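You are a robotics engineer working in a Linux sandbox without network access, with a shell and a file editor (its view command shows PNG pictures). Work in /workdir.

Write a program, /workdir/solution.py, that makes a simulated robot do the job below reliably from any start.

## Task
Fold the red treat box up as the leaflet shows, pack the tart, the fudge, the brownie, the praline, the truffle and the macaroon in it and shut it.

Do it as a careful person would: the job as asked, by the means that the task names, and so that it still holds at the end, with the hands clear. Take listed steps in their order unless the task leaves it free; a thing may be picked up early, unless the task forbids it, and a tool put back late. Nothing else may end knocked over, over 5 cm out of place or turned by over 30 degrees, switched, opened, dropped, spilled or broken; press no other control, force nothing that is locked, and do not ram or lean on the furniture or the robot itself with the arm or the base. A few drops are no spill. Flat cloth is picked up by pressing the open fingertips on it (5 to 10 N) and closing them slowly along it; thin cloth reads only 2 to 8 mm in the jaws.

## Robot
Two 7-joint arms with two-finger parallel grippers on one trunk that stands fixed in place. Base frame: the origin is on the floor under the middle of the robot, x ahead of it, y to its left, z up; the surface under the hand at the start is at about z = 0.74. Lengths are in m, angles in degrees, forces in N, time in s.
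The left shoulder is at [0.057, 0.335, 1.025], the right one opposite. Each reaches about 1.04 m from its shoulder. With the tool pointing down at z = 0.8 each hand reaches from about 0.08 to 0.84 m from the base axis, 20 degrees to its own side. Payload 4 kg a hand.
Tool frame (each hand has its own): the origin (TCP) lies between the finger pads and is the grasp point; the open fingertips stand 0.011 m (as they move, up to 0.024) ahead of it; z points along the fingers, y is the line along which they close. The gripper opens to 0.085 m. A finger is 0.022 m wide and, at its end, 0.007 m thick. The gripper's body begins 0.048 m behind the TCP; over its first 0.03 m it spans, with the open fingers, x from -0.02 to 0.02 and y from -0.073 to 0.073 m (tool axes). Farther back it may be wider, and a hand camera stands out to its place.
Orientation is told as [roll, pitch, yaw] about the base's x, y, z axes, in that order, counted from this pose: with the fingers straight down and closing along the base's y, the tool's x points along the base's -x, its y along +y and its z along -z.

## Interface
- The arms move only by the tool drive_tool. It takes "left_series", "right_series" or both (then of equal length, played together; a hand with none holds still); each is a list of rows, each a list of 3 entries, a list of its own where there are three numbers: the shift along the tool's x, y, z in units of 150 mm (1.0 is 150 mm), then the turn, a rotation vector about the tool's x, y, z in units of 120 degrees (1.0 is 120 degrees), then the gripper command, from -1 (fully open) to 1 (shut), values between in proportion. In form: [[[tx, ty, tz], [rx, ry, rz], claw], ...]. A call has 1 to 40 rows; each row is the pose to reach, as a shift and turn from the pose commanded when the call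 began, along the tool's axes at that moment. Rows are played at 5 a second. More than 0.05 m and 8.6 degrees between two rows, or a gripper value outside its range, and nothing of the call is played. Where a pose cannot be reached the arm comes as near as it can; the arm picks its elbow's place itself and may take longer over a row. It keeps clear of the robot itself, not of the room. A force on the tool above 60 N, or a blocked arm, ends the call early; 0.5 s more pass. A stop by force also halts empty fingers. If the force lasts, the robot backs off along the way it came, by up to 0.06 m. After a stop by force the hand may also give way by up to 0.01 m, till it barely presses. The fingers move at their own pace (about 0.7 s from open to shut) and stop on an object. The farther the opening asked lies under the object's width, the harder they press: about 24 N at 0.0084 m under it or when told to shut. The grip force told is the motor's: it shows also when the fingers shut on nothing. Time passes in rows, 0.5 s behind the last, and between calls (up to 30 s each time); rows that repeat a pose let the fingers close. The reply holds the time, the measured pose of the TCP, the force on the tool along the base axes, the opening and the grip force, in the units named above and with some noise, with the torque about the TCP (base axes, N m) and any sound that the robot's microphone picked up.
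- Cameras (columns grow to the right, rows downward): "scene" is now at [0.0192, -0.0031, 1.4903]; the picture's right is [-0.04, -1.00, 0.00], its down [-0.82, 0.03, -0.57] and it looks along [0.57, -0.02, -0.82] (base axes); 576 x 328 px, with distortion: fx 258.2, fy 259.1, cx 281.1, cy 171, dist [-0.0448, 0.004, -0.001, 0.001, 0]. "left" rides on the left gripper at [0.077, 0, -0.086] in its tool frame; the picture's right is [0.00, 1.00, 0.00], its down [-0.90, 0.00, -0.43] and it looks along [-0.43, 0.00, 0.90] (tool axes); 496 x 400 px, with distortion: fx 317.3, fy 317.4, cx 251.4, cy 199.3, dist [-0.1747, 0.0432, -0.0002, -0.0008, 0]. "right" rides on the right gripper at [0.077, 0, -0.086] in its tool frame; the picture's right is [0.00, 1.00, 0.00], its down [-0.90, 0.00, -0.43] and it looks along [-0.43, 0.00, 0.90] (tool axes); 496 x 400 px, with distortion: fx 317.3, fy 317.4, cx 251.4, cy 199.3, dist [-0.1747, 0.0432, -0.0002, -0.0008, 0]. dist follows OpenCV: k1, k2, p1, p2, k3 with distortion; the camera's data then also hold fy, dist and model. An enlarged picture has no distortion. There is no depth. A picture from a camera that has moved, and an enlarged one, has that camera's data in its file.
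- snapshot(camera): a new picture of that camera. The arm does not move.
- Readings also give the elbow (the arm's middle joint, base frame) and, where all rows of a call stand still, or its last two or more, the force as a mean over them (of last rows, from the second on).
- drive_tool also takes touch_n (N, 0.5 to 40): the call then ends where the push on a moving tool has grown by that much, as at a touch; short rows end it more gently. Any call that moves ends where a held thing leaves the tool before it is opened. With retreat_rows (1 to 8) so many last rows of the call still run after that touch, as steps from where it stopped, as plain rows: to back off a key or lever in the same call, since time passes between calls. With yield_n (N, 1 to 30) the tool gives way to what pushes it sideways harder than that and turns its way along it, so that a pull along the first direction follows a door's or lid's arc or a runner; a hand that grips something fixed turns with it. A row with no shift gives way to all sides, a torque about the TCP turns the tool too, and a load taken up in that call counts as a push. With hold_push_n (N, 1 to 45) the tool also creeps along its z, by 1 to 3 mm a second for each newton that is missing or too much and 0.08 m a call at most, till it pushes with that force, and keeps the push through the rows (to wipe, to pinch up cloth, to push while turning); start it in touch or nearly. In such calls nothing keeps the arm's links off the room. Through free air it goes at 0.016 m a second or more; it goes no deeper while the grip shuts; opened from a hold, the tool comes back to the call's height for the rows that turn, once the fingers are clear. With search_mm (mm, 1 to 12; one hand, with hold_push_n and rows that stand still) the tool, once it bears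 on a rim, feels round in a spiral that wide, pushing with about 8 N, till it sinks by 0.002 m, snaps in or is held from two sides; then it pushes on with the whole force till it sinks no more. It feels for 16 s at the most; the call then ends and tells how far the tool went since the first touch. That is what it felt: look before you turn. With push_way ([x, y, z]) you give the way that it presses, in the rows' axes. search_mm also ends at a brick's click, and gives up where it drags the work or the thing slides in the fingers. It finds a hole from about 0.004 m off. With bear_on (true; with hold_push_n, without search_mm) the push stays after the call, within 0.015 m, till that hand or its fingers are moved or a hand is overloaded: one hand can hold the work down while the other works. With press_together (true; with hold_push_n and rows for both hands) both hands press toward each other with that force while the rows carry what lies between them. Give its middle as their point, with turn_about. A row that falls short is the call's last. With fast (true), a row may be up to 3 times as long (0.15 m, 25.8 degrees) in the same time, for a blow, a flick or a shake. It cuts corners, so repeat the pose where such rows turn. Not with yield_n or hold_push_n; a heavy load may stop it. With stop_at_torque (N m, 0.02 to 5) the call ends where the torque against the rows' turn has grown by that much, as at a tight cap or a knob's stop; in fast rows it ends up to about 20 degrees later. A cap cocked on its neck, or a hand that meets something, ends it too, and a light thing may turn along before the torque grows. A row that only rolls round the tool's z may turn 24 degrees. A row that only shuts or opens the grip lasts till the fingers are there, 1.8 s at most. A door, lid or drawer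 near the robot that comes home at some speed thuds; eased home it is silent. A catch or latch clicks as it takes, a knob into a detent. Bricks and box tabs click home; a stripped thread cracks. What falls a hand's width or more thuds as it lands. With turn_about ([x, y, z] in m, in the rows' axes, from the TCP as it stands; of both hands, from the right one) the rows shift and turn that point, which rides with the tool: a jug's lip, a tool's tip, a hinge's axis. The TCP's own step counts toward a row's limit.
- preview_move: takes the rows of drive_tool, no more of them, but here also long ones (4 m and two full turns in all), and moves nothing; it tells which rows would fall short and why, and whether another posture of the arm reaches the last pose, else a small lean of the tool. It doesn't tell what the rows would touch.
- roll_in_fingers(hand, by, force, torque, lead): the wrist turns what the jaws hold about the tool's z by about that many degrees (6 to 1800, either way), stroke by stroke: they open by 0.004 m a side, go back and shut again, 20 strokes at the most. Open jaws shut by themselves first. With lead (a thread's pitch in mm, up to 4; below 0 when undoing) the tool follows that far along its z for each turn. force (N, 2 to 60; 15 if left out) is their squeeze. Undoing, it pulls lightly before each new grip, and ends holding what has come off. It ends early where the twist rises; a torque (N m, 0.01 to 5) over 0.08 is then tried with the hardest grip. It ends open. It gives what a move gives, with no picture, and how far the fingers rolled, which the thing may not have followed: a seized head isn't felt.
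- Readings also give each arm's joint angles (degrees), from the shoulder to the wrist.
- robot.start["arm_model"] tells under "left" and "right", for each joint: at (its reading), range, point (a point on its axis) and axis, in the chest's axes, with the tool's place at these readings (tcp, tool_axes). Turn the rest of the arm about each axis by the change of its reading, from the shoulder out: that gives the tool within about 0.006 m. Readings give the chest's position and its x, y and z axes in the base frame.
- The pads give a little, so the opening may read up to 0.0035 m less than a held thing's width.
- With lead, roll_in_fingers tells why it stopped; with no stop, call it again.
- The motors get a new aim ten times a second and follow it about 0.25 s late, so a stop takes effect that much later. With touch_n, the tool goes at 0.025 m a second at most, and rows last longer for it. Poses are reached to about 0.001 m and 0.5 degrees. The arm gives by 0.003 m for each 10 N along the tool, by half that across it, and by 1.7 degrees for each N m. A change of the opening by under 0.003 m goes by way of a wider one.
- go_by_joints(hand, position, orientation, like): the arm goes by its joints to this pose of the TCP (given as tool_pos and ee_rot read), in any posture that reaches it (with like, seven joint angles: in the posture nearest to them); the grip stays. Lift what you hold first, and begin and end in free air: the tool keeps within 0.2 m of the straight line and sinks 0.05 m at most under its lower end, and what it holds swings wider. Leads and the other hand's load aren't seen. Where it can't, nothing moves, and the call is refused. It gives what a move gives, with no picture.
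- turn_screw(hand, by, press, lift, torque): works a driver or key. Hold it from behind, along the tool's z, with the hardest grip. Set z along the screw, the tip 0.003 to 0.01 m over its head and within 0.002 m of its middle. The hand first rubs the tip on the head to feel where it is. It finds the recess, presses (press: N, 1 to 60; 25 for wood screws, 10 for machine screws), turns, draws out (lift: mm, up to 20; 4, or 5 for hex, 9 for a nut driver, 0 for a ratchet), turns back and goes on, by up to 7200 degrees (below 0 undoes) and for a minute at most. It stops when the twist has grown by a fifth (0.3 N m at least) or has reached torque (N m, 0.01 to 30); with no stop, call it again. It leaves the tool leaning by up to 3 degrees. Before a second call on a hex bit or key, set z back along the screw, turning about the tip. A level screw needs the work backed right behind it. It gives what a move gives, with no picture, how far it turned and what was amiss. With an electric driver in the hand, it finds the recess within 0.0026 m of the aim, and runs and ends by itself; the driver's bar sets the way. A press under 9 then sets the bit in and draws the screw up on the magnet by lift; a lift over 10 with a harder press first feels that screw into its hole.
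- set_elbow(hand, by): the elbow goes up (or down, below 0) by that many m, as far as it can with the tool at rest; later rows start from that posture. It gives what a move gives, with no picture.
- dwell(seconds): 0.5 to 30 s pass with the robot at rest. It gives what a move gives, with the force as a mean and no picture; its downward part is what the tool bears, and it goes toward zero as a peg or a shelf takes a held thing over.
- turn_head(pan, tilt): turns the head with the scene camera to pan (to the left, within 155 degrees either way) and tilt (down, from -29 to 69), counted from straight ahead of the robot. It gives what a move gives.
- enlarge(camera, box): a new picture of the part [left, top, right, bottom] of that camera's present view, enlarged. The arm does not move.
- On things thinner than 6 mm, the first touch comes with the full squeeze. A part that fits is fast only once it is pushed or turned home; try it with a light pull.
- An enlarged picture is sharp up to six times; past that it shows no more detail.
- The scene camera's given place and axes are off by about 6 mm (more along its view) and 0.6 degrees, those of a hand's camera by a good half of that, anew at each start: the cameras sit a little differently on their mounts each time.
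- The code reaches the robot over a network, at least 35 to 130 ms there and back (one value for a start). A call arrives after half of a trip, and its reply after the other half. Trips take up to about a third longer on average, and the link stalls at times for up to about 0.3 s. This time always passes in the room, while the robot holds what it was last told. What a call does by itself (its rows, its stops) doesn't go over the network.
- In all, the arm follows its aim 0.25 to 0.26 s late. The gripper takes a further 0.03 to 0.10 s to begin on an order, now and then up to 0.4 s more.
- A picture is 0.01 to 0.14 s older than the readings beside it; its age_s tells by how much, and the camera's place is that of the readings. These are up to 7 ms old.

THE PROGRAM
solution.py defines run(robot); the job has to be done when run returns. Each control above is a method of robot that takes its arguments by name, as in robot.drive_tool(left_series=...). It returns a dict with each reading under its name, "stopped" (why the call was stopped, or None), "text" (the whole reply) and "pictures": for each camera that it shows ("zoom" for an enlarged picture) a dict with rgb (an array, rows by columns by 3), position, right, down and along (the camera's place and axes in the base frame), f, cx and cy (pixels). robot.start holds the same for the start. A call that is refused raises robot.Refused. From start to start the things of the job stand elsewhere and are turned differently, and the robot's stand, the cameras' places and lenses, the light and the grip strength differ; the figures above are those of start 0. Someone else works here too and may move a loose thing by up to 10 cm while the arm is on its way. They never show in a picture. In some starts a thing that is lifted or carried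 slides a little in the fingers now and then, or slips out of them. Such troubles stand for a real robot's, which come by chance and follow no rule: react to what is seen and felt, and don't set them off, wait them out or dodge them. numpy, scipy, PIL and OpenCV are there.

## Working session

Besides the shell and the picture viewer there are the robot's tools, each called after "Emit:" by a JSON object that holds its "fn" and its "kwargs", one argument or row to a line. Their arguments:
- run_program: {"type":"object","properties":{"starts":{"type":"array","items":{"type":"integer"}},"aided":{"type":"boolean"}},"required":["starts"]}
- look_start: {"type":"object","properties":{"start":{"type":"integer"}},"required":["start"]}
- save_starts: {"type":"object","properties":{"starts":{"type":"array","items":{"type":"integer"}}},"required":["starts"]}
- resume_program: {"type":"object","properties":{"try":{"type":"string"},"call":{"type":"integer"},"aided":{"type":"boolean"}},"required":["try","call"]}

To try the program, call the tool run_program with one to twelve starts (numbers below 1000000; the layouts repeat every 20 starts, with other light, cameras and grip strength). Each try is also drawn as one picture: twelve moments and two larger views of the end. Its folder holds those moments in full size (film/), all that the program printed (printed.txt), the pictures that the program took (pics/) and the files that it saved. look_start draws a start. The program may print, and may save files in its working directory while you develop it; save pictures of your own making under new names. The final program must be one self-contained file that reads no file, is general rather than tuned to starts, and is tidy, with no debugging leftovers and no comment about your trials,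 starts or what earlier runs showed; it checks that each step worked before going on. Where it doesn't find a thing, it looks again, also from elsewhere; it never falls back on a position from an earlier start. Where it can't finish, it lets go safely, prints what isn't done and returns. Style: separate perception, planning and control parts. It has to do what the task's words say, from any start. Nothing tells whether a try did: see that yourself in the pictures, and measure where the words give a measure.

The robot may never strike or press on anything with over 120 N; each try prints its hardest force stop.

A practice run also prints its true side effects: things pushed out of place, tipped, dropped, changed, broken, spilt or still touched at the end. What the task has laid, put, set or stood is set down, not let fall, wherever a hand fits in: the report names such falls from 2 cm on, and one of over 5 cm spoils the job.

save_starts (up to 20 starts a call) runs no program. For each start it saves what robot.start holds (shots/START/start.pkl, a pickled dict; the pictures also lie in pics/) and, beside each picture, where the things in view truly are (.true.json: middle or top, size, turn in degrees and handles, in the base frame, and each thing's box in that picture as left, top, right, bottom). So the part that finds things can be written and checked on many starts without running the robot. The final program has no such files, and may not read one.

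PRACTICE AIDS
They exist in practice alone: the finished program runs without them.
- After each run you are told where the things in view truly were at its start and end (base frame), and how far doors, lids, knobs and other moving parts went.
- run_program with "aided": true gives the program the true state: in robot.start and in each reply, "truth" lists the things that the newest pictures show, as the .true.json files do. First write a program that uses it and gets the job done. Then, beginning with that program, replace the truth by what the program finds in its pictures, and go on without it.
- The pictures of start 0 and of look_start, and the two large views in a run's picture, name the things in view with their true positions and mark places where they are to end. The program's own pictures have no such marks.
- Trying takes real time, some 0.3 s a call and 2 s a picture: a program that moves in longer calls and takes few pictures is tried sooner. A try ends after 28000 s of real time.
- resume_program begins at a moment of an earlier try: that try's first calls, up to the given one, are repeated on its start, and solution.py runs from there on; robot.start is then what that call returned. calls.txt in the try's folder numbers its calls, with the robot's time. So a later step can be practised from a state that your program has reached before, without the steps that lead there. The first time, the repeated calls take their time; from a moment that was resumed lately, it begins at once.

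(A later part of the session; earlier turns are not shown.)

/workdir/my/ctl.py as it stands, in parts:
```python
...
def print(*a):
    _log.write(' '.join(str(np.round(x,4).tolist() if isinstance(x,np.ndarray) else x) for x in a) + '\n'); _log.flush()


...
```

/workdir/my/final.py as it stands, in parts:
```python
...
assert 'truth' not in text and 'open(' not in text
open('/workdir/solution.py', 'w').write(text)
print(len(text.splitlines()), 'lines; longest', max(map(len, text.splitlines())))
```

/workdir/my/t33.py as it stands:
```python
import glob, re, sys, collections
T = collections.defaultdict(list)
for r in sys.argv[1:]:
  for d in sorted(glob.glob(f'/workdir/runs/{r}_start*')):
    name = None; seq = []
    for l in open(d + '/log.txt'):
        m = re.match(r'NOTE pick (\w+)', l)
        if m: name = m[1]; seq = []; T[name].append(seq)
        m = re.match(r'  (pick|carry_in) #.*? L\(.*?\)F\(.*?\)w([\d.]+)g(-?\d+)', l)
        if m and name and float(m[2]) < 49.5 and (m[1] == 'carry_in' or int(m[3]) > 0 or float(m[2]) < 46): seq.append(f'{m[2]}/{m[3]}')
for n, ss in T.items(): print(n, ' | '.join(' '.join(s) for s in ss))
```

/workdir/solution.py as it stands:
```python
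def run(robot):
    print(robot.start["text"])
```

Emit:
{"fn": "resume_program", "kwargs": {
  "try": "064_start9004",
  "call": 17
}}

```text
start 9004: the program ran to its end; ended at 33 s after 0 calls; force stops 0; side effects: treats inner is still touched; treats lid is still touched; picture: runs/073_start9004/film.png
truly, at the start (base frame, m): red treat box middle [0.539, -0.223, 0.741], turned 157.0 degrees; tart middle [0.503, 0.116, 0.749], turned 174.0 degrees; red treat box inside top [0.538, -0.225, 0.743], turned 157.0 degrees; fudge middle [0.469, 0.205, 0.749], turned -11.0 degrees; brownie middle [0.612, 0.124, 0.749], turned 81.0 degrees; praline middle [0.691, 0.165, 0.748], turned 125.0 degrees; truffle middle [0.542, 0.362, 0.753], turned -44.0 degrees; macaroon middle [0.714, 0.051, 0.752], turned -96.0 degrees; red treat box right side middle [0.429, -0.176, 0.741], turned to 0.0 degrees (shut 90.0, open 0.0); red treat box right front ear middle [0.478, -0.064, 0.741], turned to -0.0 degrees (shut 90.0, open 0.0); red treat box front wall middle [0.588, -0.109, 0.741], turned to -0.0 degrees (shut 90.0, open 0.0); red treat box wall top middle [0.6, -0.081, 0.741], turned to -0.0 degrees (shut 90.0, open 0.0); red treat box inner wall middle [0.612, -0.053, 0.741], turned to -0.0 degrees (shut 90.0, open 0.0); red treat box right back ear middle [0.381, -0.289, 0.741], turned to 0.0 degrees (shut 90.0, open 0.0); red treat box back wall middle [0.489, -0.337, 0.741], turned to -0.0 degrees (shut 90.0, open 0.0); red treat box left side middle [0.648, -0.271, 0.741], turned to -0.0 degrees (shut 90.0, open 0.0)
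truly, at the end (base frame, m): red treat box middle [0.538, -0.224, 0.742], turned 157.0 degrees; tart middle [0.503, 0.116, 0.749], turned 174.0 degrees; red treat box inside top [0.538, -0.225, 0.743], turned 157.0 degrees; fudge middle [0.469, 0.205, 0.749], turned -11.0 degrees; brownie middle [0.612, 0.124, 0.749], turned 81.0 degrees; praline middle [0.691, 0.165, 0.748], turned 125.0 degrees; truffle middle [0.542, 0.362, 0.753], turned -44.0 degrees; macaroon middle [0.714, 0.051, 0.752], turned -96.0 degrees; red treat box inner wall middle [0.612, -0.054, 0.741], turned to 0.1 degrees (shut 90.0, open 0.0); red treat box wall top middle [0.6, -0.081, 0.741], turned to -0.0 degrees (shut 90.0, open 0.0); red treat box lid middle [0.442, -0.447, 0.741], turned to 0.0 degrees (shut 90.0, open 0.0); red treat box front wall middle [0.588, -0.11, 0.741], turned to -0.0 degrees (shut 90.0, open 0.0); red treat box lid flap middle [0.396, -0.552, 0.741], turned to 0.1 degrees (shut 90.0, open 0.0); red treat box right lid wing middle [0.34, -0.407, 0.741], turned to 0.0 degrees (shut 90.0, open 0.0); red treat box left lid wing middle [0.54, -0.494, 0.741], turned to 0.1 degrees (shut 90.0, open 0.0); red treat box right front ear middle [0.478, -0.064, 0.742], turned to 0.0 degrees (shut 90.0, open 0.0)
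truly, parts that move: red treat box right side turns from 90 (shut) to 0 (open) degrees: 0 at the start, 0 to 0 on the way, 0 at the end; red treat box right front ear turns from 90 (shut) to 0 (open) degrees: -0 at the start, -0 to -0 on the way, 0 at the end; red treat box front wall turns from 90 (shut) to 0 (open) degrees: -0 at the start, -0 to -0 on the way, -0 at the end; red treat box wall top turns from 90 (shut) to 0 (open) degrees: -0 at the start, -0 to -0 on the way, -0 at the end; red treat box inner wall turns from 90 (shut) to 0 (open) degrees: -0 at the start, -0 to 0.1 on the way, 0.1 at the end; red treat box right back ear turns from 90 (shut) to 0 (open) degrees: 0 at the start, 0 to 0 on the way, 0 at the end; red treat box back wall turns from 90 (shut) to 0 (open) degrees: -0 at the start, -0 to -0 on the way, -0 at the end; red treat box left side turns from 90 (shut) to 0 (open) degrees: -0 at the start, -0 to -0 on the way, -0 at the end
time: 32.6
left_tool_pos: [0.605, -0.0556, 0.7675]
left_ee_rot: [10.8, 8.6, -179.2]
left_force: [0.8, 0.4, 16.0]
left_wrist_torque: [-0.06, 0.14, 0.04]
left_gripper_width: 0.0
left_grip_force: 30.3
left_joint angles: [25.2, 57.5, -16.3, 71.2, 14.6, 40.0, -42.7]
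left_elbow: [0.3808, 0.1836, 1.2534]
right_tool_pos: [0.4243, -0.4849, 0.767]
right_ee_rot: [-9.5, 6.5, 179.6]
right_force: [1.8, -0.2, 20.1]
right_wrist_torque: [0.05, 0.1, 0.0]
right_gripper_width: 0.0002
right_grip_force: 29.7
right_joint angles: [-40.8, 39.0, -12.1, 117.2, -9.5, 24.2, 40.1]
right_elbow: [0.2579, -0.5058, 1.3518]
left joints allow a turn about the tool's z of: [250.0, -180.0]
chest position: [-0.0004, 0.0003, 1.0247]
chest axes: [[1.0, 0.0, 0.0006], [0.0, 1.0, -0.0004], [-0.0006, 0.0004, 1.0]]
head pan, tilt: [-4.0, 57.0]
```

Emit:
{"fn": "resume_program", "kwargs": {
  "try": "064_start9004",
  "call": 18
}}

```text
start 9004: the program ran to its end; ended at 34 s after 0 calls; force stops 1, the hardest at 60 N; side effects: treats inner is still touched; treats lid is still touched; picture: runs/074_start9004/film.png
truly, at the start (base frame, m): red treat box middle [0.539, -0.223, 0.741], turned 157.0 degrees; tart middle [0.503, 0.116, 0.749], turned 174.0 degrees; red treat box inside top [0.538, -0.225, 0.743], turned 157.0 degrees; fudge middle [0.469, 0.205, 0.749], turned -11.0 degrees; brownie middle [0.612, 0.124, 0.749], turned 81.0 degrees; praline middle [0.691, 0.165, 0.748], turned 125.0 degrees; truffle middle [0.542, 0.362, 0.753], turned -44.0 degrees; macaroon middle [0.714, 0.051, 0.752], turned -96.0 degrees; red treat box right side middle [0.429, -0.176, 0.741], turned to 0.0 degrees (shut 90.0, open 0.0); red treat box right front ear middle [0.478, -0.064, 0.741], turned to -0.0 degrees (shut 90.0, open 0.0); red treat box front wall middle [0.588, -0.109, 0.741], turned to -0.0 degrees (shut 90.0, open 0.0); red treat box wall top middle [0.6, -0.081, 0.741], turned to -0.0 degrees (shut 90.0, open 0.0);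 red treat box inner wall middle [0.612, -0.053, 0.741], turned to -0.0 degrees (shut 90.0, open 0.0); red treat box right back ear middle [0.381, -0.289, 0.741], turned to 0.0 degrees (shut 90.0, open 0.0); red treat box back wall middle [0.489, -0.337, 0.741], turned to -0.0 degrees (shut 90.0, open 0.0); red treat box left side middle [0.648, -0.271, 0.741], turned to -0.0 degrees (shut 90.0, open 0.0)
truly, at the end (base frame, m): red treat box middle [0.539, -0.222, 0.742], turned 157.0 degrees; tart middle [0.503, 0.116, 0.749], turned 174.0 degrees; red treat box inside top [0.538, -0.224, 0.743], turned 157.0 degrees; fudge middle [0.469, 0.205, 0.749], turned -11.0 degrees; brownie middle [0.612, 0.124, 0.749], turned 81.0 degrees; praline middle [0.691, 0.165, 0.748], turned 125.0 degrees; truffle middle [0.542, 0.362, 0.753], turned -44.0 degrees; macaroon middle [0.714, 0.051, 0.752], turned -96.0 degrees; red treat box inner wall middle [0.61, -0.051, 0.741], turned to 0.1 degrees (shut 90.0, open 0.0); red treat box wall top middle [0.598, -0.079, 0.741], turned to -0.1 degrees (shut 90.0, open 0.0); red treat box lid middle [0.445, -0.447, 0.741], turned to 0.0 degrees (shut 90.0, open 0.0); red treat box front wall middle [0.587, -0.107, 0.742], turned to 0.0 degrees (shut 90.0, open 0.0); red treat box lid flap middle [0.401, -0.552, 0.742], turned to 0.2 degrees (shut 90.0, open 0.0); red treat box left lid wing middle [0.544, -0.492, 0.742], turned to 0.1 degrees (shut 90.0, open 0.0); red treat box right lid wing middle [0.343, -0.408, 0.742], turned to 0.1 degrees (shut 90.0, open 0.0); red treat box right front ear middle [0.476, -0.063, 0.742], turned to 0.0 degrees (shut 90.0, open 0.0)
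truly, parts that move: red treat box right side turns from 90 (shut) to 0 (open) degrees: 0 at the start, 0 to 0 on the way, 0 at the end; red treat box right front ear turns from 90 (shut) to 0 (open) degrees: -0 at the start, -0 to -0 on the way, 0 at the end; red treat box front wall turns from 90 (shut) to 0 (open) degrees: -0 at the start, -0 to -0 on the way, 0 at the end; red treat box wall top turns from 90 (shut) to 0 (open) degrees: -0 at the start, -0.1 to -0 on the way, -0.1 at the end; red treat box inner wall turns from 90 (shut) to 0 (open) degrees: -0 at the start, -0 to 0.1 on the way, 0.1 at the end; red treat box right back ear turns from 90 (shut) to 0 (open) degrees: 0 at the start, 0 to 0 on the way, 0 at the end; red treat box back wall turns from 90 (shut) to 0 (open) degrees: -0 at the start, -0 to -0 on the way, -0 at the end; red treat box left side turns from 90 (shut) to 0 (open) degrees: -0 at the start, -0 to -0 on the way, -0 at the end
time: 33.8
left_tool_pos: [0.6021, -0.052, 0.7681]
left_ee_rot: [11.0, 8.8, -179.1]
left_force: [-0.1, 1.6, 2.3]
left_wrist_torque: [0.01, 0.06, 0.04]
left_gripper_width: 0.0
left_grip_force: 31.2
left_joint angles: [25.0, 56.7, -16.2, 72.9, 14.5, 38.8, -42.8]
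left_elbow: [0.3788, 0.1866, 1.2574]
right_tool_pos: [0.4296, -0.4847, 0.7675]
right_ee_rot: [-9.6, 5.5, 179.4]
right_force: [-0.3, -0.4, 2.2]
right_wrist_torque: [0.0, 0.0, 0.01]
right_gripper_width: 0.0002
right_grip_force: 31.9
right_joint angles: [-39.3, 39.2, -11.1, 115.6, -9.3, 26.2, 38.8]
right_elbow: [0.2639, -0.5018, 1.3498]
left joints allow a turn about the tool's z of: [250.0, -180.0]
right joints allow a turn about the tool's z of: [270.0, -210.0]
chest position: [0.0, 0.0001, 1.0247]
chest axes: [[1.0, 0.0, 0.0001], [0.0, 1.0, -0.0001], [-0.0001, 0.0001, 1.0]]
head pan, tilt: [-4.0, 57.0]
stops so far: 1, the hardest at 60 N
stopped in row 3 (right hand): the force on the tool passed its limit at 60 N (the readings are from after the stop); the commanded pose is now the measured one
```

```bash
cd /workdir && ls runs/064_start123/pics | grep png | tr '\n' ' ' | cut -c1000-2200; echo; cat runs/068_start123/solution.py | head -60; cat runs/068_start123/printed.txt | tail -30; cat runs/067_start123/printed.txt | tail -20
```

```text
14_left.png 316_zoom.png 317_left.png 325_left.png 327_left.png 328_scene.png 329_zoom.png 331_zoom.png 332_left.png 337_zoom.png 341_left.png 344_zoom.png 345_left.png 350_zoom.png 354_left.png 356_zoom.png 357_left.png 363_zoom.png 367_left.png 369_zoom.png 370_left.png 376_zoom.png 380_left.png 381_zoom.png 383_left.png 385_zoom.png 406_zoom.png 407_zoom.png 

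import numpy as np
def reach(o): return float(np.interp(o, [0, 20, 40, 60, 75, 85], [24, 23.6, 22.2, 18.8, 14.8, 11]))
def run(robot):
    t = [robot.start['time']]
    def grip(*os, dz=0.0):
        r = robot.drive_tool(left_series=[[[0,0,dz/150],[0,0,0],1-2*o/85] for o in os])
        dt = r['time'] - t[0]; t[0] = r['time']
        return r, f"{r['left_gripper_width']*1000:.1f}/{r['left_grip_force']}/{dt:.1f}" + ('!' + r['stopped'][15:16] if r['stopped'] else '')
    grip(56, dz=-40)
    for name, rows in (('jump', [38]*4), ('one', [38]), ('ramp', [50, 45, 41.5, 38, 38, 38]), ('fine', list(np.linspace(56, 38, 13)) + [38]*2)):
        out = []
        for i in range(25):
            grip(56, 56, 56)
            r, s = grip(*rows); out.append(s)
        print(name, ' '.join(out))
jump 38.4/0.0/1.6 38.3/0.1/1.6 38.3/0.0/1.6 38.3/0.0/1.7 38.4/0.0/1.5 38.6/0.0/1.8 38.3/0.1/1.6 38.5/0.1/1.5 38.5/0.0/1.5 38.1/0.1/1.5 38.4/0.1/1.6 38.3/0.1/1.6 38.3/0.0/1.6 38.5/0.0/1.6 38.5/0.0/1.7 38.5/0.1/1.5 38.4/0.1/1.5 38.2/0.0/1.6 38.4/0.1/1.6 38.4/0.0/1.7 38.6/0.0/1.6 38.2/0.1/1.6 38.4/0.1/1.6 38.5/0.0/1.5 38.2/0.1/1.7
one 38.5/0.1/1.0 38.3/0.1/0.9 38.3/0.1/1.0 38.4/0.0/1.0 38.5/0.1/1.0 38.5/0.1/0.9 38.5/0.2/1.0 38.6/0.0/1.0 38.5/0.1/1.0 38.2/0.1/1.0 38.5/0.0/1.0 38.5/0.1/1.1 38.2/0.1/1.0 38.5/0.1/1.0 38.4/0.0/1.0 38.5/0.0/0.9 38.1/0.0/1.0 38.5/0.0/1.0 38.5/0.2/0.9 38.1/0.1/1.0 38.6/0.0/1.0 38.3/0.1/1.1 38.4/0.0/0.9 38.2/0.0/1.0 38.2/0.1/1.0
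ramp 37.9/0.2/2.0 38.1/0.1/2.1 38.5/0.1/1.9 38.2/0.1/1.9 37.5/0.0/2.0 37.6/0.0/1.7 37.9/0.1/2.1 37.7/0.0/2.0 38.5/0.0/2.0 38.0/0.1/2.2 38.1/0.2/1.9 38.4/0.1/2.0 37.8/0.0/1.9 37.4/0.1/1.9 38.3/0.2/2.0 37.8/0.1/2.0 37.6/0.0/1.9 38.1/0.2/2.1 38.4/0.0/2.1 37.7/0.1/2.0 37.7/0.0/2.2 38.3/0.0/2.0 38.1/0.1/2.2 38.4/0.1/2.0 37.9/0.1/1.8
fine 38.2/0.1/4.3 37.4/0.0/4.1 38.2/0.1/4.4 37.4/0.1/4.2 37.5/0.1/4.3 38.5/0.0/3.8 38.4/0.0/4.3 38.2/0.1/3.7 37.3/0.2/4.2 37.4/0.0/4.2 38.2/0.0/3.8 38.4/0.1/4.3 37.9/0.0/3.7 37.5/0.0/4.5 38.5/0.1/3.8 38.3/0.1/3.8 38.5/0.0/4.3 38.7/0.0/4.2 38.4/0.0/3.8 37.5/0.0/4.3 38.4/0.1/4.3 38.4/0.1/4.2 37.7/0.1/4.3 37.9/0.0/3.8 38.4/0.1/3.8
0.0565 [0.4267, 0.3214, 0.762]
38.5/0.6/2.0s!row 4 [0.4267, 0.3214, 0.7659]
```

```bash
cd /workdir && cat > solution.py <<'E'
import numpy as np
def run(robot):
    t = [robot.start['time']]
    def grip(*os, dz=0.0):
        r = robot.drive_tool(left_series=[[[0,0,dz/150],[0,0,0],1-2*o/85] for o in os])
        dt = r['time'] - t[0]; t[0] = r['time']
        extra = [l for l in r['text'].split('\n') if l and not l.startswith(('time', 'left', 'right', 'chest', 'head', 'stopped'))]
        b = [x for x in r.get('truth', []) if 'brownie' in x['name']]
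        return r, f"{r['left_gripper_width']*1000:.1f}/{r['left_grip_force']}/{dt:.1f}" + ('!' + r['stopped'][15:16] if r['stopped'] else '') + ''.join(extra), b
    z0 = robot.start['left_tool_pos'][2]
    out = []
    for i in range(120):
        r, s, b = grip(38, 38, 38, 38, dz=-2.86); out.append(s)
        if r['stopped'] and len(out) < 3: print(r['stopped'], b)
        r, s, b = grip(56, 56, 56, dz=(r['left_tool_pos'][2] - z0) * 1000)
    print(' '.join(out)); print(b)
E
```

```text
(no output)
```

Emit:
{"fn": "resume_program", "kwargs": {
  "try": "064_start123",
  "call": 281,
  "aided": true
}}

```text
start 123: the program ran to its end; ended at 748 s after 240 calls; force stops 0; side effects: sweet brownie broken; picture: runs/075_start123/film.png
truly, at the start (base frame, m): red treat box middle [0.548, -0.241, 0.741], turned 155.0 degrees; tart middle [0.509, 0.318, 0.749], turned 100.0 degrees; red treat box inside top [0.548, -0.243, 0.743], turned 155.0 degrees; fudge middle [0.434, 0.185, 0.749], turned -109.0 degrees; brownie middle [0.426, 0.322, 0.749], turned 40.0 degrees; praline middle [0.623, 0.183, 0.748], turned 153.0 degrees; truffle middle [0.466, 0.045, 0.753], turned 161.0 degrees; macaroon middle [0.57, 0.085, 0.752], turned -174.0 degrees; red treat box right front ear middle [0.491, -0.08, 0.741], turned to -0.0 degrees (shut 90.0, open 0.0); red treat box right side middle [0.44, -0.191, 0.741], turned to 0.0 degrees (shut 90.0, open 0.0); red treat box front wall middle [0.6, -0.128, 0.741], turned to -0.0 degrees (shut 90.0, open 0.0); red treat box wall top middle [0.613, -0.1, 0.741], turned to -0.0 degrees (shut 90.0, open 0.0); red treat box inner wall middle [0.626, -0.072, 0.741], turned to -0.0 degrees (shut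 90.0, open 0.0); red treat box right back ear middle [0.389, -0.303, 0.741], turned to 0.0 degrees (shut 90.0, open 0.0); red treat box back wall middle [0.497, -0.354, 0.741], turned to -0.0 degrees (shut 90.0, open 0.0); red treat box left front ear middle [0.708, -0.179, 0.741], turned to -0.0 degrees (shut 90.0, open 0.0)
truly, at the end (base frame, m): red treat box middle [0.532, -0.12, 0.741], turned 177.0 degrees; tart middle [0.482, -0.094, 0.752], turned 99.0 degrees; red treat box inside top [0.532, -0.121, 0.743], turned 177.0 degrees; fudge middle [0.479, -0.153, 0.752], turned 177.0 degrees; brownie middle [0.446, 0.337, 0.749], turned 38.0 degrees; praline middle [0.623, 0.183, 0.748], turned 153.0 degrees; truffle middle [0.466, 0.045, 0.753], turned 161.0 degrees; macaroon middle [0.57, 0.085, 0.752], turned -174.0 degrees; red treat box lid flap middle [0.518, -0.4, 0.901], turned to 78.2 degrees (shut 90.0, open 0.0); red treat box lid middle [0.521, -0.335, 0.827], turned to -0.6 degrees (shut 90.0, open 0.0); red treat box left lid wing middle [0.609, -0.33, 0.847], turned to 89.9 degrees (shut 90.0, open 0.0); red treat box right lid wing middle [0.435, -0.321, 0.847], turned to 90.4 degrees (shut 90.0, open 0.0); red treat box back wall middle [0.526, -0.238, 0.758], turned to 36.1 degrees (shut 90.0, open 0.0); red treat box left back ear middle [0.59, -0.218, 0.769], turned to 84.7 degrees (shut 90.0, open 0.0); red treat box right back ear middle [0.464, -0.213, 0.77], turned to 84.2 degrees (shut 90.0, open 0.0); red treat box wall top middle [0.536, -0.026, 0.797], turned to 81.1 degrees (shut 90.0, open 0.0)
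truly, parts that move: red treat box right front ear turns from 90 (shut) to 0 (open) degrees: -0 at the start, -0 to -0 on the way, -0 at the end; red treat box right side turns from 90 (shut) to 0 (open) degrees: 0 at the start, 0 to 0 on the way, 0 at the end; red treat box front wall turns from 90 (shut) to 0 (open) degrees: -0 at the start, -0 to -0 on the way, -0 at the end; red treat box wall top turns from 90 (shut) to 0 (open) degrees: -0 at the start, -0 to 81.1 on the way, 81.1 at the end; red treat box inner wall turns from 90 (shut) to 0 (open) degrees: -0 at the start, -0 to -0 on the way, -0 at the end; red treat box right back ear turns from 90 (shut) to 0 (open) degrees: 0 at the start, 0 to 84.2 on the way, 84.2 at the end; red treat box back wall turns from 90 (shut) to 0 (open) degrees: -0 at the start, -0 to 36.1 on the way, 36.1 at the end; red treat box left front ear turns from 90 (shut) to 0 (open) degrees: -0 at the start, -0 to -0 on the way, -0 at the end
stopped in row 4 (left hand): the held thing left the tool; the commanded pose is now the measured one [{'name': 'brownie', 'centre': [0.427, 0.321, 0.749], 'size': [0.042, 0.042, 0.018], 'yaw': 39.0, 'tilt': 0, 'foot_top_z': [0.74, 0.758]}]
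38.5/0.6/2.0!4 36.1/1.2/1.4 36.5/1.1/1.3 38.7/0.6/1.4 38.1/1.3/1.4 38.3/0.4/1.4 38.4/1.0/1.4 39.0/0.5/1.3 36.4/1.0/1.3 38.6/1.4/1.4 37.9/0.8/1.4 38.2/1.4/1.4 38.4/0.9/1.3 36.2/1.3/1.3 38.8/0.7/1.4 37.8/1.7/1.4 38.4/1.1/1.4 39.1/1.7/1.4 38.8/1.0/1.3 37.9/1.0/1.4 37.7/1.2/1.4 38.3/1.4/1.3 38.8/1.2/1.3 38.7/1.3/1.3 38.4/1.0/1.4 38.4/0.4/1.4 38.3/0.8/1.4 38.9/0.9/1.3 38.0/1.4/1.3 38.3/0.3/1.3 38.7/0.8/1.4 38.6/0.5/1.4 38.2/0.9/1.4 37.9/0.5/1.4 38.2/1.0/1.3 38.6/1.4/1.4 38.1/1.4/1.3 38.5/0.7/1.4 38.7/1.6/1.4 38.7/0.5/1.3 38.4/1.2/1.4 38.3/0.5/1.4 38.6/1.3/1.4 38.8/1.2/1.3 38.0/1.4/1.3 38.3/0.8/1.4 38.2/0.5/1.4 36.4/1.4/1.3 38.7/1.4/1.3 38.9/0.5/1.3 38.1/1.0/1.5 38.3/1.1/1.3 38.9/0.7/1.3 38.7/0.8/1.4 38.1/1.0/1.4 38.6/1.2/1.4 38.3/1.1/1.3 38.5/0.0/1.3 39.0/0.6/1.3 38.1/0.9/1.4 38.3/0.7/1.4 38.5/0.2/1.4 38.7/1.1/1.3 38.0/1.0/1.3 38.4/0.9/1.4 38.8/1.3/1.4 39.0/0.5/1.4 38.9/0.9/1.4 38.3/0.6/1.3 38.3/0.7/1.3 39.0/0.6/1.3 39.0/1.1/1.4 38.3/1.2/1.4 38.4/0.1/1.4 38.6/0.9/1.5!4 38.2/1.2/1.3 38.5/0.2/1.4 38.6/1.5/1.4 37.9/1.1/1.3 38.1/0.5/1.3 38.4/1.4/1.3 39.0/1.3/1.4 38.0/1.1/1.4 38.6/0.5/1.4 38.6/1.2/1.3 38.9/1.4/1.3 37.9/0.9/1.3 38.1/0.2/1.4 38.4/1.1/1.4 38.9/0.8/1.4 37.9/1.0/1.4 38.1/0.9/1.4 38.1/1.5/1.3 38.5/0.9/1.3 38.9/1.0/1.4 38.0/1.1/1.3 38.2/0.6/1.3 38.5/0.8/1.4 38.9/0.7/1.3 38.2/1.2/1.3 38.3/1.4/1.3 38.8/1.2/1.4 38.8/1.1/1.4 38.0/0.2/1.4 37.8/1.3/1.4 38.7/1.2/1.3 38.9/0.6/1.3 38.9/0.1/1.3 38.0/1.5/1.4 37.7/1.1/1.4 38.4/0.6/1.4 38.6/0.7/1.4 38.9/0.0/1.3 37.9/1.0/1.3 38.1/1.0/1.4 38.2/0.9/1.4 38.4/1.2/1.3 38.7/0.0/1.4 38.1/1.2/1.4 38.5/0.7/1.4
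[{'name': 'brownie', 'centre': [0.446, 0.337, 0.749], 'size': [0.042, 0.042, 0.018], 'yaw': 38.0, 'tilt': 0, 'foot_top_z': [0.74, 0.758]}]
```

```bash
cd /workdir && ls runs/064_start123/pics | grep png | tr '\n' ' ' | cut -c850-1100; ls runs/075_start123/film; python3 - <<'E'
from PIL import Image
m=Image.new('RGB',(1500,500))
for i,k in enumerate(['317_left','332_left','383_left']):
    im=Image.open(f'/workdir/runs/064_start123/pics/{k}.png').convert('RGB').crop((130,60,380,310)).resize((500,500),Image.LANCZOS); m.paste(im,(i*500,0))
m.save('/workdir/my/m1.png')
E
```

```text
png 280_right.png 286_left.png 287_scene.png 288_zoom.png 290_zoom.png 291_left.png 296_zoom.png 301_left.png 303_zoom.png 304_left.png 309_zoom.png 314_left.png 316_zoom.png 317_left.png 325_left.png 327_left.png 328_scene.png 329_zoom.png 331_zoom.p
00_441s.png
01_465s.png
02_490s.png
03_517s.png
04_545s.png
05_574s.png
06_604s.png
07_637s.png
08_671s.png
09_707s.png
10_745s.png
11_748s.png
```

View /workdir/my/m1.png

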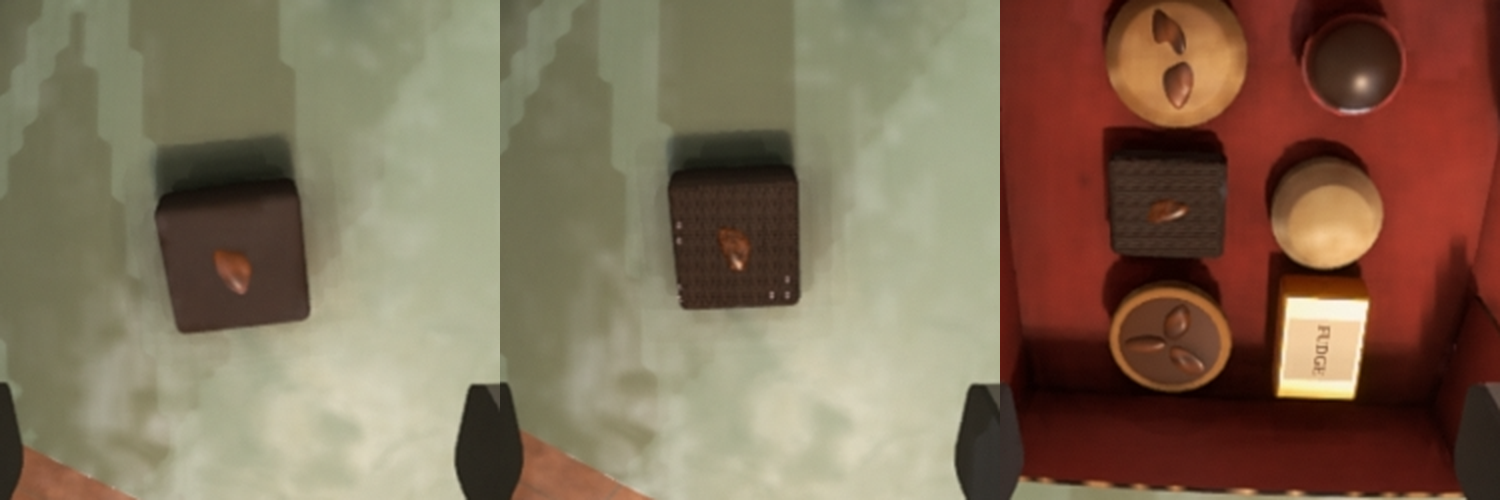

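```bash
cd /workdir && cat > solution.py <<'E'
import numpy as np, cv2
def run(robot):
    t = [robot.start['time']]
    def grip(*os, dz=0.0):
        r = robot.drive_tool(left_series=[[[0,0,dz/150],[0,0,0],1-2*o/85] for o in os])
        dt = r['time'] - t[0]; t[0] = r['time']
        return r, f"{r['left_gripper_width']*1000:.1f}/{r['left_grip_force']}/{dt:.1f}" + ('!' + r['stopped'][15:16] if r['stopped'] else '')
    z0 = robot.start['left_tool_pos'][2]
    out, crops = [], []
    def look():
        r = robot.snapshot(camera='left'); t[0] = r['time']
        crops.append(r['pictures']['left']['rgb'][170:370, 130:370].copy())
    look()
    for i in range(11):
        r, s = grip(38, 38, 38, 38, dz=-2.86); out.append(s)
        if i < 2: look()
        r, s = grip(56, 56, 56, dz=(r['left_tool_pos'][2] - z0) * 1000)
        look()
    print(' '.join(out))
    crops += [crops[0] * 0] * (-len(crops) % 5)
    m = np.vstack([np.hstack(crops[i:i + 5]) for i in range(0, len(crops), 5)])
    cv2.imwrite('m.png', cv2.resize(m[..., ::-1], None, fx=1.3, fy=1.3))
E
```

```text
(no output)
```

Emit:
{"fn": "resume_program", "kwargs": {
  "try": "064_start123",
  "call": 281
}}

```text
start 123: the program crashed; ended at 445 s after 1 calls; force stops 0; side effects: none; picture: runs/076_start123/film.png
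truly, at the start (base frame, m): red treat box middle [0.548, -0.241, 0.741], turned 155.0 degrees; tart middle [0.509, 0.318, 0.749], turned 100.0 degrees; red treat box inside top [0.548, -0.243, 0.743], turned 155.0 degrees; fudge middle [0.434, 0.185, 0.749], turned -109.0 degrees; brownie middle [0.426, 0.322, 0.749], turned 40.0 degrees; praline middle [0.623, 0.183, 0.748], turned 153.0 degrees; truffle middle [0.466, 0.045, 0.753], turned 161.0 degrees; macaroon middle [0.57, 0.085, 0.752], turned -174.0 degrees; red treat box right front ear middle [0.491, -0.08, 0.741], turned to -0.0 degrees (shut 90.0, open 0.0); red treat box right side middle [0.44, -0.191, 0.741], turned to 0.0 degrees (shut 90.0, open 0.0); red treat box front wall middle [0.6, -0.128, 0.741], turned to -0.0 degrees (shut 90.0, open 0.0); red treat box wall top middle [0.613, -0.1, 0.741], turned to -0.0 degrees (shut 90.0, open 0.0); red treat box inner wall middle [0.626, -0.072, 0.741], turned to -0.0 degrees (shut 90.0, open 0.0); red treat box right back ear middle [0.389, -0.303, 0.741], turned to 0.0 degrees (shut 90.0, open 0.0); red treat box back wall middle [0.497, -0.354, 0.741], turned to -0.0 degrees (shut 90.0, open 0.0); red treat box left front ear middle [0.708, -0.179, 0.741], turned to -0.0 degrees (shut 90.0, open 0.0)
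truly, at the end (base frame, m): red treat box middle [0.532, -0.12, 0.741], turned 177.0 degrees; tart middle [0.482, -0.094, 0.752], turned 99.0 degrees; red treat box inside top [0.532, -0.121, 0.743], turned 177.0 degrees; fudge middle [0.479, -0.153, 0.752], turned 177.0 degrees; brownie middle [0.426, 0.322, 0.749], turned 40.0 degrees; praline middle [0.623, 0.183, 0.748], turned 153.0 degrees; truffle middle [0.466, 0.045, 0.753], turned 161.0 degrees; macaroon middle [0.57, 0.085, 0.752], turned -174.0 degrees; red treat box lid flap middle [0.518, -0.4, 0.901], turned to 78.2 degrees (shut 90.0, open 0.0); red treat box lid middle [0.521, -0.335, 0.827], turned to -0.6 degrees (shut 90.0, open 0.0); red treat box left lid wing middle [0.609, -0.33, 0.847], turned to 89.9 degrees (shut 90.0, open 0.0); red treat box right lid wing middle [0.435, -0.321, 0.847], turned to 90.4 degrees (shut 90.0, open 0.0); red treat box back wall middle [0.526, -0.238, 0.758], turned to 36.1 degrees (shut 90.0, open 0.0); red treat box left back ear middle [0.59, -0.218, 0.769], turned to 84.7 degrees (shut 90.0, open 0.0); red treat box right back ear middle [0.464, -0.213, 0.77], turned to 84.2 degrees (shut 90.0, open 0.0); red treat box wall top middle [0.536, -0.026, 0.797], turned to 81.1 degrees (shut 90.0, open 0.0)
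truly, parts that move: red treat box right front ear turns from 90 (shut) to 0 (open) degrees: -0 at the start, -0 to -0 on the way, -0 at the end; red treat box right side turns from 90 (shut) to 0 (open) degrees: 0 at the start, 0 to 0 on the way, 0 at the end; red treat box front wall turns from 90 (shut) to 0 (open) degrees: -0 at the start, -0 to -0 on the way, -0 at the end; red treat box wall top turns from 90 (shut) to 0 (open) degrees: -0 at the start, -0 to 81.1 on the way, 81.1 at the end; red treat box inner wall turns from 90 (shut) to 0 (open) degrees: -0 at the start, -0 to -0 on the way, -0 at the end; red treat box right back ear turns from 90 (shut) to 0 (open) degrees: 0 at the start, 0 to 84.2 on the way, 84.2 at the end; red treat box back wall turns from 90 (shut) to 0 (open) degrees: -0 at the start, -0 to 36.1 on the way, 36.1 at the end; red treat box left front ear turns from 90 (shut) to 0 (open) degrees: -0 at the start, -0 to -0 on the way, -0 at the end
Traceback (most recent call last):
  File "solution.py", line 13, in run
    look()
    ~~~~^^
  File "solution.py", line 11, in look
    r = robot.snapshot(camera='left'); t[0] = r['time']
                                              ~^^^^^^^^
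KeyError: 'time'
```

```bash
cd /workdir && sed -i "s/; t\[0\] = r\['time'\]\$//; " solution.py && python3 - <<'E'
s=open('/workdir/solution.py').read()
s=s.replace("dt = r['time'] - t[0]\n","dt = r['time'] - t[0]; t[0] = r['time']\n")
open('/workdir/solution.py','w').write(s)
E
grep -n "t\[0\]" solution.py
```

```text
6:        dt = r['time'] - t[0]; t[0] = r['time']
```

Emit:
{"fn": "resume_program", "kwargs": {
  "try": "064_start123",
  "call": 281
}}

```text
start 123: the program ran to its end; ended at 474 s after 36 calls; force stops 0; side effects: sweet brownie broken; picture: runs/077_start123/film.png
truly, at the start (base frame, m): red treat box middle [0.548, -0.241, 0.741], turned 155.0 degrees; tart middle [0.509, 0.318, 0.749], turned 100.0 degrees; red treat box inside top [0.548, -0.243, 0.743], turned 155.0 degrees; fudge middle [0.434, 0.185, 0.749], turned -109.0 degrees; brownie middle [0.426, 0.322, 0.749], turned 40.0 degrees; praline middle [0.623, 0.183, 0.748], turned 153.0 degrees; truffle middle [0.466, 0.045, 0.753], turned 161.0 degrees; macaroon middle [0.57, 0.085, 0.752], turned -174.0 degrees; red treat box right front ear middle [0.491, -0.08, 0.741], turned to -0.0 degrees (shut 90.0, open 0.0); red treat box right side middle [0.44, -0.191, 0.741], turned to 0.0 degrees (shut 90.0, open 0.0); red treat box front wall middle [0.6, -0.128, 0.741], turned to -0.0 degrees (shut 90.0, open 0.0); red treat box wall top middle [0.613, -0.1, 0.741], turned to -0.0 degrees (shut 90.0, open 0.0); red treat box inner wall middle [0.626, -0.072, 0.741], turned to -0.0 degrees (shut 90.0, open 0.0); red treat box right back ear middle [0.389, -0.303, 0.741], turned to 0.0 degrees (shut 90.0, open 0.0); red treat box back wall middle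 [0.497, -0.354, 0.741], turned to -0.0 degrees (shut 90.0, open 0.0); red treat box left front ear middle [0.708, -0.179, 0.741], turned to -0.0 degrees (shut 90.0, open 0.0)
truly, at the end (base frame, m): red treat box middle [0.532, -0.12, 0.741], turned 177.0 degrees; tart middle [0.482, -0.094, 0.752], turned 99.0 degrees; red treat box inside top [0.532, -0.121, 0.743], turned 177.0 degrees; fudge middle [0.479, -0.153, 0.752], turned 177.0 degrees; brownie middle [0.428, 0.322, 0.749], turned 39.0 degrees; praline middle [0.623, 0.183, 0.748], turned 153.0 degrees; truffle middle [0.466, 0.045, 0.753], turned 161.0 degrees; macaroon middle [0.57, 0.085, 0.752], turned -174.0 degrees; red treat box lid flap middle [0.518, -0.4, 0.901], turned to 78.2 degrees (shut 90.0, open 0.0); red treat box lid middle [0.521, -0.335, 0.827], turned to -0.6 degrees (shut 90.0, open 0.0); red treat box left lid wing middle [0.609, -0.33, 0.847], turned to 89.9 degrees (shut 90.0, open 0.0); red treat box right lid wing middle [0.435, -0.321, 0.847], turned to 90.4 degrees (shut 90.0, open 0.0); red treat box back wall middle [0.526, -0.238, 0.758], turned to 36.1 degrees (shut 90.0, open 0.0); red treat box left back ear middle [0.59, -0.218, 0.769], turned to 84.7 degrees (shut 90.0, open 0.0); red treat box right back ear middle [0.464, -0.213, 0.77], turned to 84.2 degrees (shut 90.0, open 0.0); red treat box wall top middle [0.536, -0.026, 0.797], turned to 81.1 degrees (shut 90.0, open 0.0)
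truly, parts that move: red treat box right front ear turns from 90 (shut) to 0 (open) degrees: -0 at the start, -0 to -0 on the way, -0 at the end; red treat box right side turns from 90 (shut) to 0 (open) degrees: 0 at the start, 0 to 0 on the way, 0 at the end; red treat box front wall turns from 90 (shut) to 0 (open) degrees: -0 at the start, -0 to -0 on the way, -0 at the end; red treat box wall top turns from 90 (shut) to 0 (open) degrees: -0 at the start, -0 to 81.1 on the way, 81.1 at the end; red treat box inner wall turns from 90 (shut) to 0 (open) degrees: -0 at the start, -0 to -0 on the way, -0 at the end; red treat box right back ear turns from 90 (shut) to 0 (open) degrees: 0 at the start, 0 to 84.2 on the way, 84.2 at the end; red treat box back wall turns from 90 (shut) to 0 (open) degrees: -0 at the start, -0 to 36.1 on the way, 36.1 at the end; red treat box left front ear turns from 90 (shut) to 0 (open) degrees: -0 at the start, -0 to -0 on the way, -0 at the end
38.7/0.0/2.1!4 37.9/0.8/1.4 38.5/0.9/1.4 39.2/0.9/1.4 38.9/1.1/1.4 38.5/0.9/1.4 38.6/1.6/1.4 38.7/1.1/1.5 38.9/0.9/1.4 38.3/1.2/1.4 38.4/0.9/1.4
```

```bash
cd /workdir && ls runs/077_start123/ && cp runs/077_start123/m.png my/m1.png
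```

```text
calls.txt
film
film.png
m.png
pics
printed.txt
solution.py
```

View /workdir/my/m1.png

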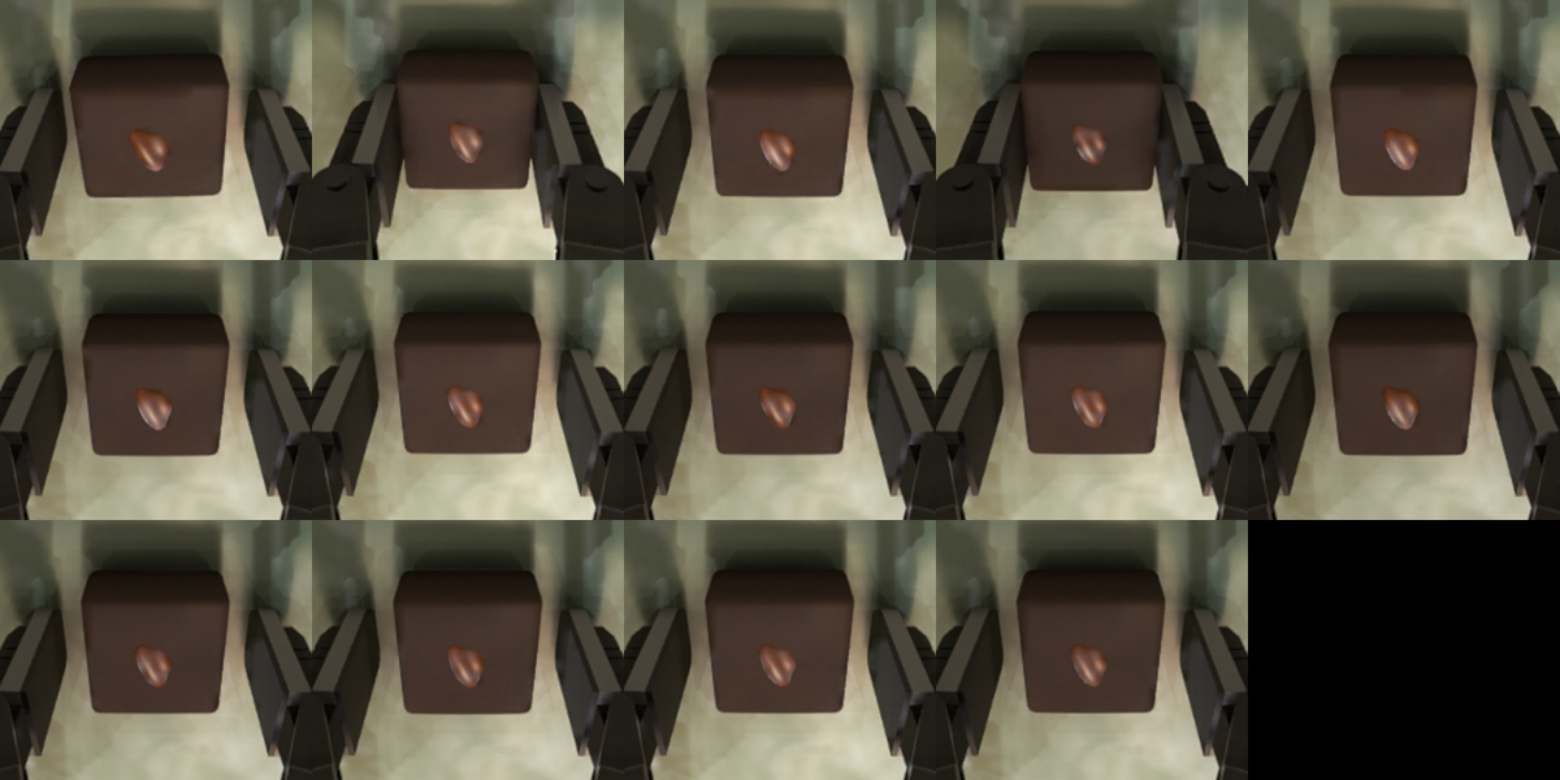

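```bash
cd /workdir && for r in 065 066 067; do echo == $r; cat runs/${r}_start123/solution.py; cat runs/${r}_start123/printed.txt; done; python3 my/t33.py 062 059 | cut -c1-1500
```

```text
== 065
def run(robot):
    r = robot.start
    print({k: r[k] for k in ('time', 'left_gripper_width', 'left_grip_force', 'left_tool_pos', 'left_ee_rot', 'left_force', 'stopped')})
{'time': 446.5, 'left_gripper_width': 0.0388, 'left_grip_force': 0.1, 'left_tool_pos': [0.4268, 0.3213, 0.7667], 'left_ee_rot': [0.2, 0.0, -140.9], 'left_force': [0.0, 0.0, 0.0], 'stopped': 'stopped in row 4 (left hand): the held thing left the tool; the commanded pose is now the measured one'}
== 066
def run(robot):
    def grip(*os):
        r = robot.drive_tool(left_series=[[[0,0,0],[0,0,0],1-2*o/85] for o in os])
        return r
    for o in (42.5, 42, 41.5, 41, 40.5, 40, 39.5, 39, 38.5, 38, 37.5, 37, 36.5, 36, 35):
        grip(56, 56, 56)
        r = grip(o, o, o, o)
        print(o, r['left_gripper_width'], r['left_grip_force'], r['stopped'] and r['stopped'][:60])
        if r['stopped']: break
42.5 0.0425 0.0 None
42 0.0425 0.0 None
41.5 0.0418 1.1 None
41 0.042 0.9 None
40.5 0.0414 1.2 None
40 0.0403 0.3 None
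39.5 0.0394 1.4 None
39 0.0384 1.5 None
38.5 0.0387 1.2 None
38 0.0387 1.7 None
37.5 0.038 2.5 None
37 0.0378 2.4 None
36.5 0.0377 2.8 None
36 0.0372 3.0 None
35 0.036 2.8 None
== 067
import numpy as np
def reach(o): return float(np.interp(o, [0, 20, 40, 60, 75, 85], [24, 23.6, 22.2, 18.8, 14.8, 11]))
def run(robot):
    t = [robot.start['time']]
    def grip(a, *os):
        r = robot.drive_tool(left_series=[[[0,0,(reach(a)-reach(o))/150],[0,0,0],1-2*o/85] for o in os])
        dt = r['time'] - t[0]; t[0] = r['time']
        return r, f"{r['left_gripper_width']*1000:.1f}/{r['left_grip_force']}/{dt:.1f}s" + ('!' + r['stopped'][11:16] if r['stopped'] else '')
    print(robot.start['left_gripper_width'], robot.start['left_tool_pos'])
    out = []
    for i in range(60):
        r, s = grip(56, 38, 38, 38, 38); out.append(s)
        if r['stopped']: break
        grip(38, 56, 56, 56)
    print(' '.join(out), r['left_tool_pos'])
0.0565 [0.4267, 0.3214, 0.762]
38.5/0.6/2.0s!row 4 [0.4267, 0.3214, 0.7659]
tart 43.0/2 43.0/2 | 43.5/2 43.5/1 | 43.3/2 43.3/2 | 43.2/2 43.2/1 | 42.9/2 42.9/1 | 43.2/2 43.2/1 | 43.0/2 43.0/0 | 43.3/1 43.3/1 | 43.3/2 43.3/1 | 42.9/2 43.1/2 | 43.0/2 43.0/2 | 43.4/2 43.4/2 | 43.5/1 45.7/10 42.0/2 | 43.0/2 43.0/1 | 43.1/2 42.8/1 | 43.7/2 43.7/2 | 43.2/2 43.2/1 | 43.6/2 43.6/1 | 42.9/1 42.9/2 | 43.2/1 41.9/2 41.9/3 | 43.3/2 43.3/2 | 43.3/2 43.3/1 | 43.2/1 43.2/2 | 43.4/2 43.4/2
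fudge 33.9/11 33.9/12 | 34.0/8 34.0/8 | 33.9/12 33.9/12 | 34.3/14 34.3/14 | 34.0/7 34.0/7 | 33.9/13 33.9/13 | 34.0/10 34.0/11 | 34.0/9 34.0/8 | 33.9/6 33.9/6 | 33.9/13 33.9/13 | 33.7/10 33.7/11 | 34.0/12 34.0/12 | 33.9/11 33.9/11 | 34.2/9 34.2/9 |  | 34.2/12 34.2/12 | 34.0/12 34.0/12 | 34.0/18 30.3/0 | 34.0/18 34.0/18 | 30.4/0 29.5/0 28.1/0 | 34.0/9 34.0/9 | 34.1/17 34.1/17 | 34.1/10 34.1/10 | 34.0/8 34.0/8 | 33.9/12 33.9/12 | 33.7/10 33.7/10 | 33.9/14 33.9/14
brownie 38.4/2 38.4/1 | 38.8/1 38.8/1 | 38.7/2 38.7/1 | 38.5/2 38.5/2 | 39.1/2 39.1/2 | 38.3/1 37.8/1 | 38.4/1 38.4/1 | 39.4/2 39.4/0 | 38.7/1 37.2/3 37.2/2 | 37.1/3 37.1/2 | 36.6/2 36.6/2 | 39.3/0 35.9/2 35.9/2 | 38.3/1 38.3/2 | 38.6/2 38.6/1 | 39.1/2 38.8/1 | 38.7/2 38.7/1 | 37.1/3 37.1/3 | 39.2/1 38.4/1 | 38.7/1 38.7/1 | 38.9/1 38.9/2 | 39.0/1 39.0/1 | 38.5/2 38.5/1 | 38.6/1 38.6/1 | 37.4/1 37.4/3
praline 47.5/11 47.5/10 | 47.9/7 47.9/8 | 47.5/12 47.5/12 | 47.6/14 47.6/14 | 47.5/7 47.5/8 | 48.1/15 48.1/15 | 46.9/8 46.9/8 | 46.7/6 46.7/6 | 46.8/6 46.8/7 | 47.5/12 47.5/12 | 47.7/10 47.7/11 | 47.8/14 47.8/13 | 47.6/11 47.6/11 | 47.3/9 47.3/9 | 47.1/11 47.1/11 | 46.4/8 46.4/8 | 47.3/14 47.3/14 | 47.7/9 47.7/10 |  | 47.8/17 47.8/17 | 47.8/10 47.8/10 | 47.3/9 47.3/9 | 47.6/13 47.6/12 | 47.0/8 47.0/8 | 46.8/10 46.8/10
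truffle 33.1/10 33.1/10 | 32.8/7 32.8/6 | 32.7/9 32.7/9 | 32.3/13 32.3/12 | 32.7/7 32.7/6 | 32.9/12 32.9/12 | 32.3/8 32.3/7 | 32.9/9 32.1/8 | 32.5/5 32.5/6 | 32.5/9 32.5/9 | 31.9/7 31.9/7 | 32.8/12 32.8/12 | 32.5/8 32.5/8 | 32.5/8 32.5/9 | 32.4/8 32.0/6 | 32.4/12 32.4/12 | 32.2/14 29.4/0 | 40.3/0 38.7/0 36.3/0 34.2/0 32.0/0 30.1/0 28.9/37 29.5/3 | 40.4/0 38.7/0 35.5/0 34.0/0 32.7/0 30.3/0 29.7/5 29.7/5 | 32.6/8 29.0/0 | 40.3/0 37.6/0 36.2/0 34.0/0 31.9/0 31.6/2 31.6/2 | 32.5/17 32.5/16 | 31.8/7 31.8/7 | 32.6/7 32.6/7 | 32.4/9 32.4/9 | 32.2/10 32.2/10 | 31.9/9 31.9/10
macaroon 40.1/9 40.1/9 | 40.9/7 40.9/7 | 40.1/6 40.1/6 | 40.5/10 40.5/10 | 40.9/7 40.9/7 | 40.8/12 40.8/12 | 40.7/11 40.7/10 | 40.2/6 40.2/7 | 40.7/7 40.7/7 | 40.7/12 40.7/13 | 40.8/10 40.8/10 | 40.3/11 40.3/11 | 40.7/11 40.7/11 | 40.9/8 40.9/8 | 40.9/11 40.9/11 | 40.2/12 40.2/11 |  | 40.0/14 40.0/14 | 40.7/10 40.7/9 | 40.0/15 40.0/15 | 41.0/10 41.0/10 | 40.4/6 40.4/6 | 36.7/0 35.3/0 34.4/0 | 40.0/8 40.0/9 | 40.1/10 40.1/10 | 41.0/13 41.0/13
```

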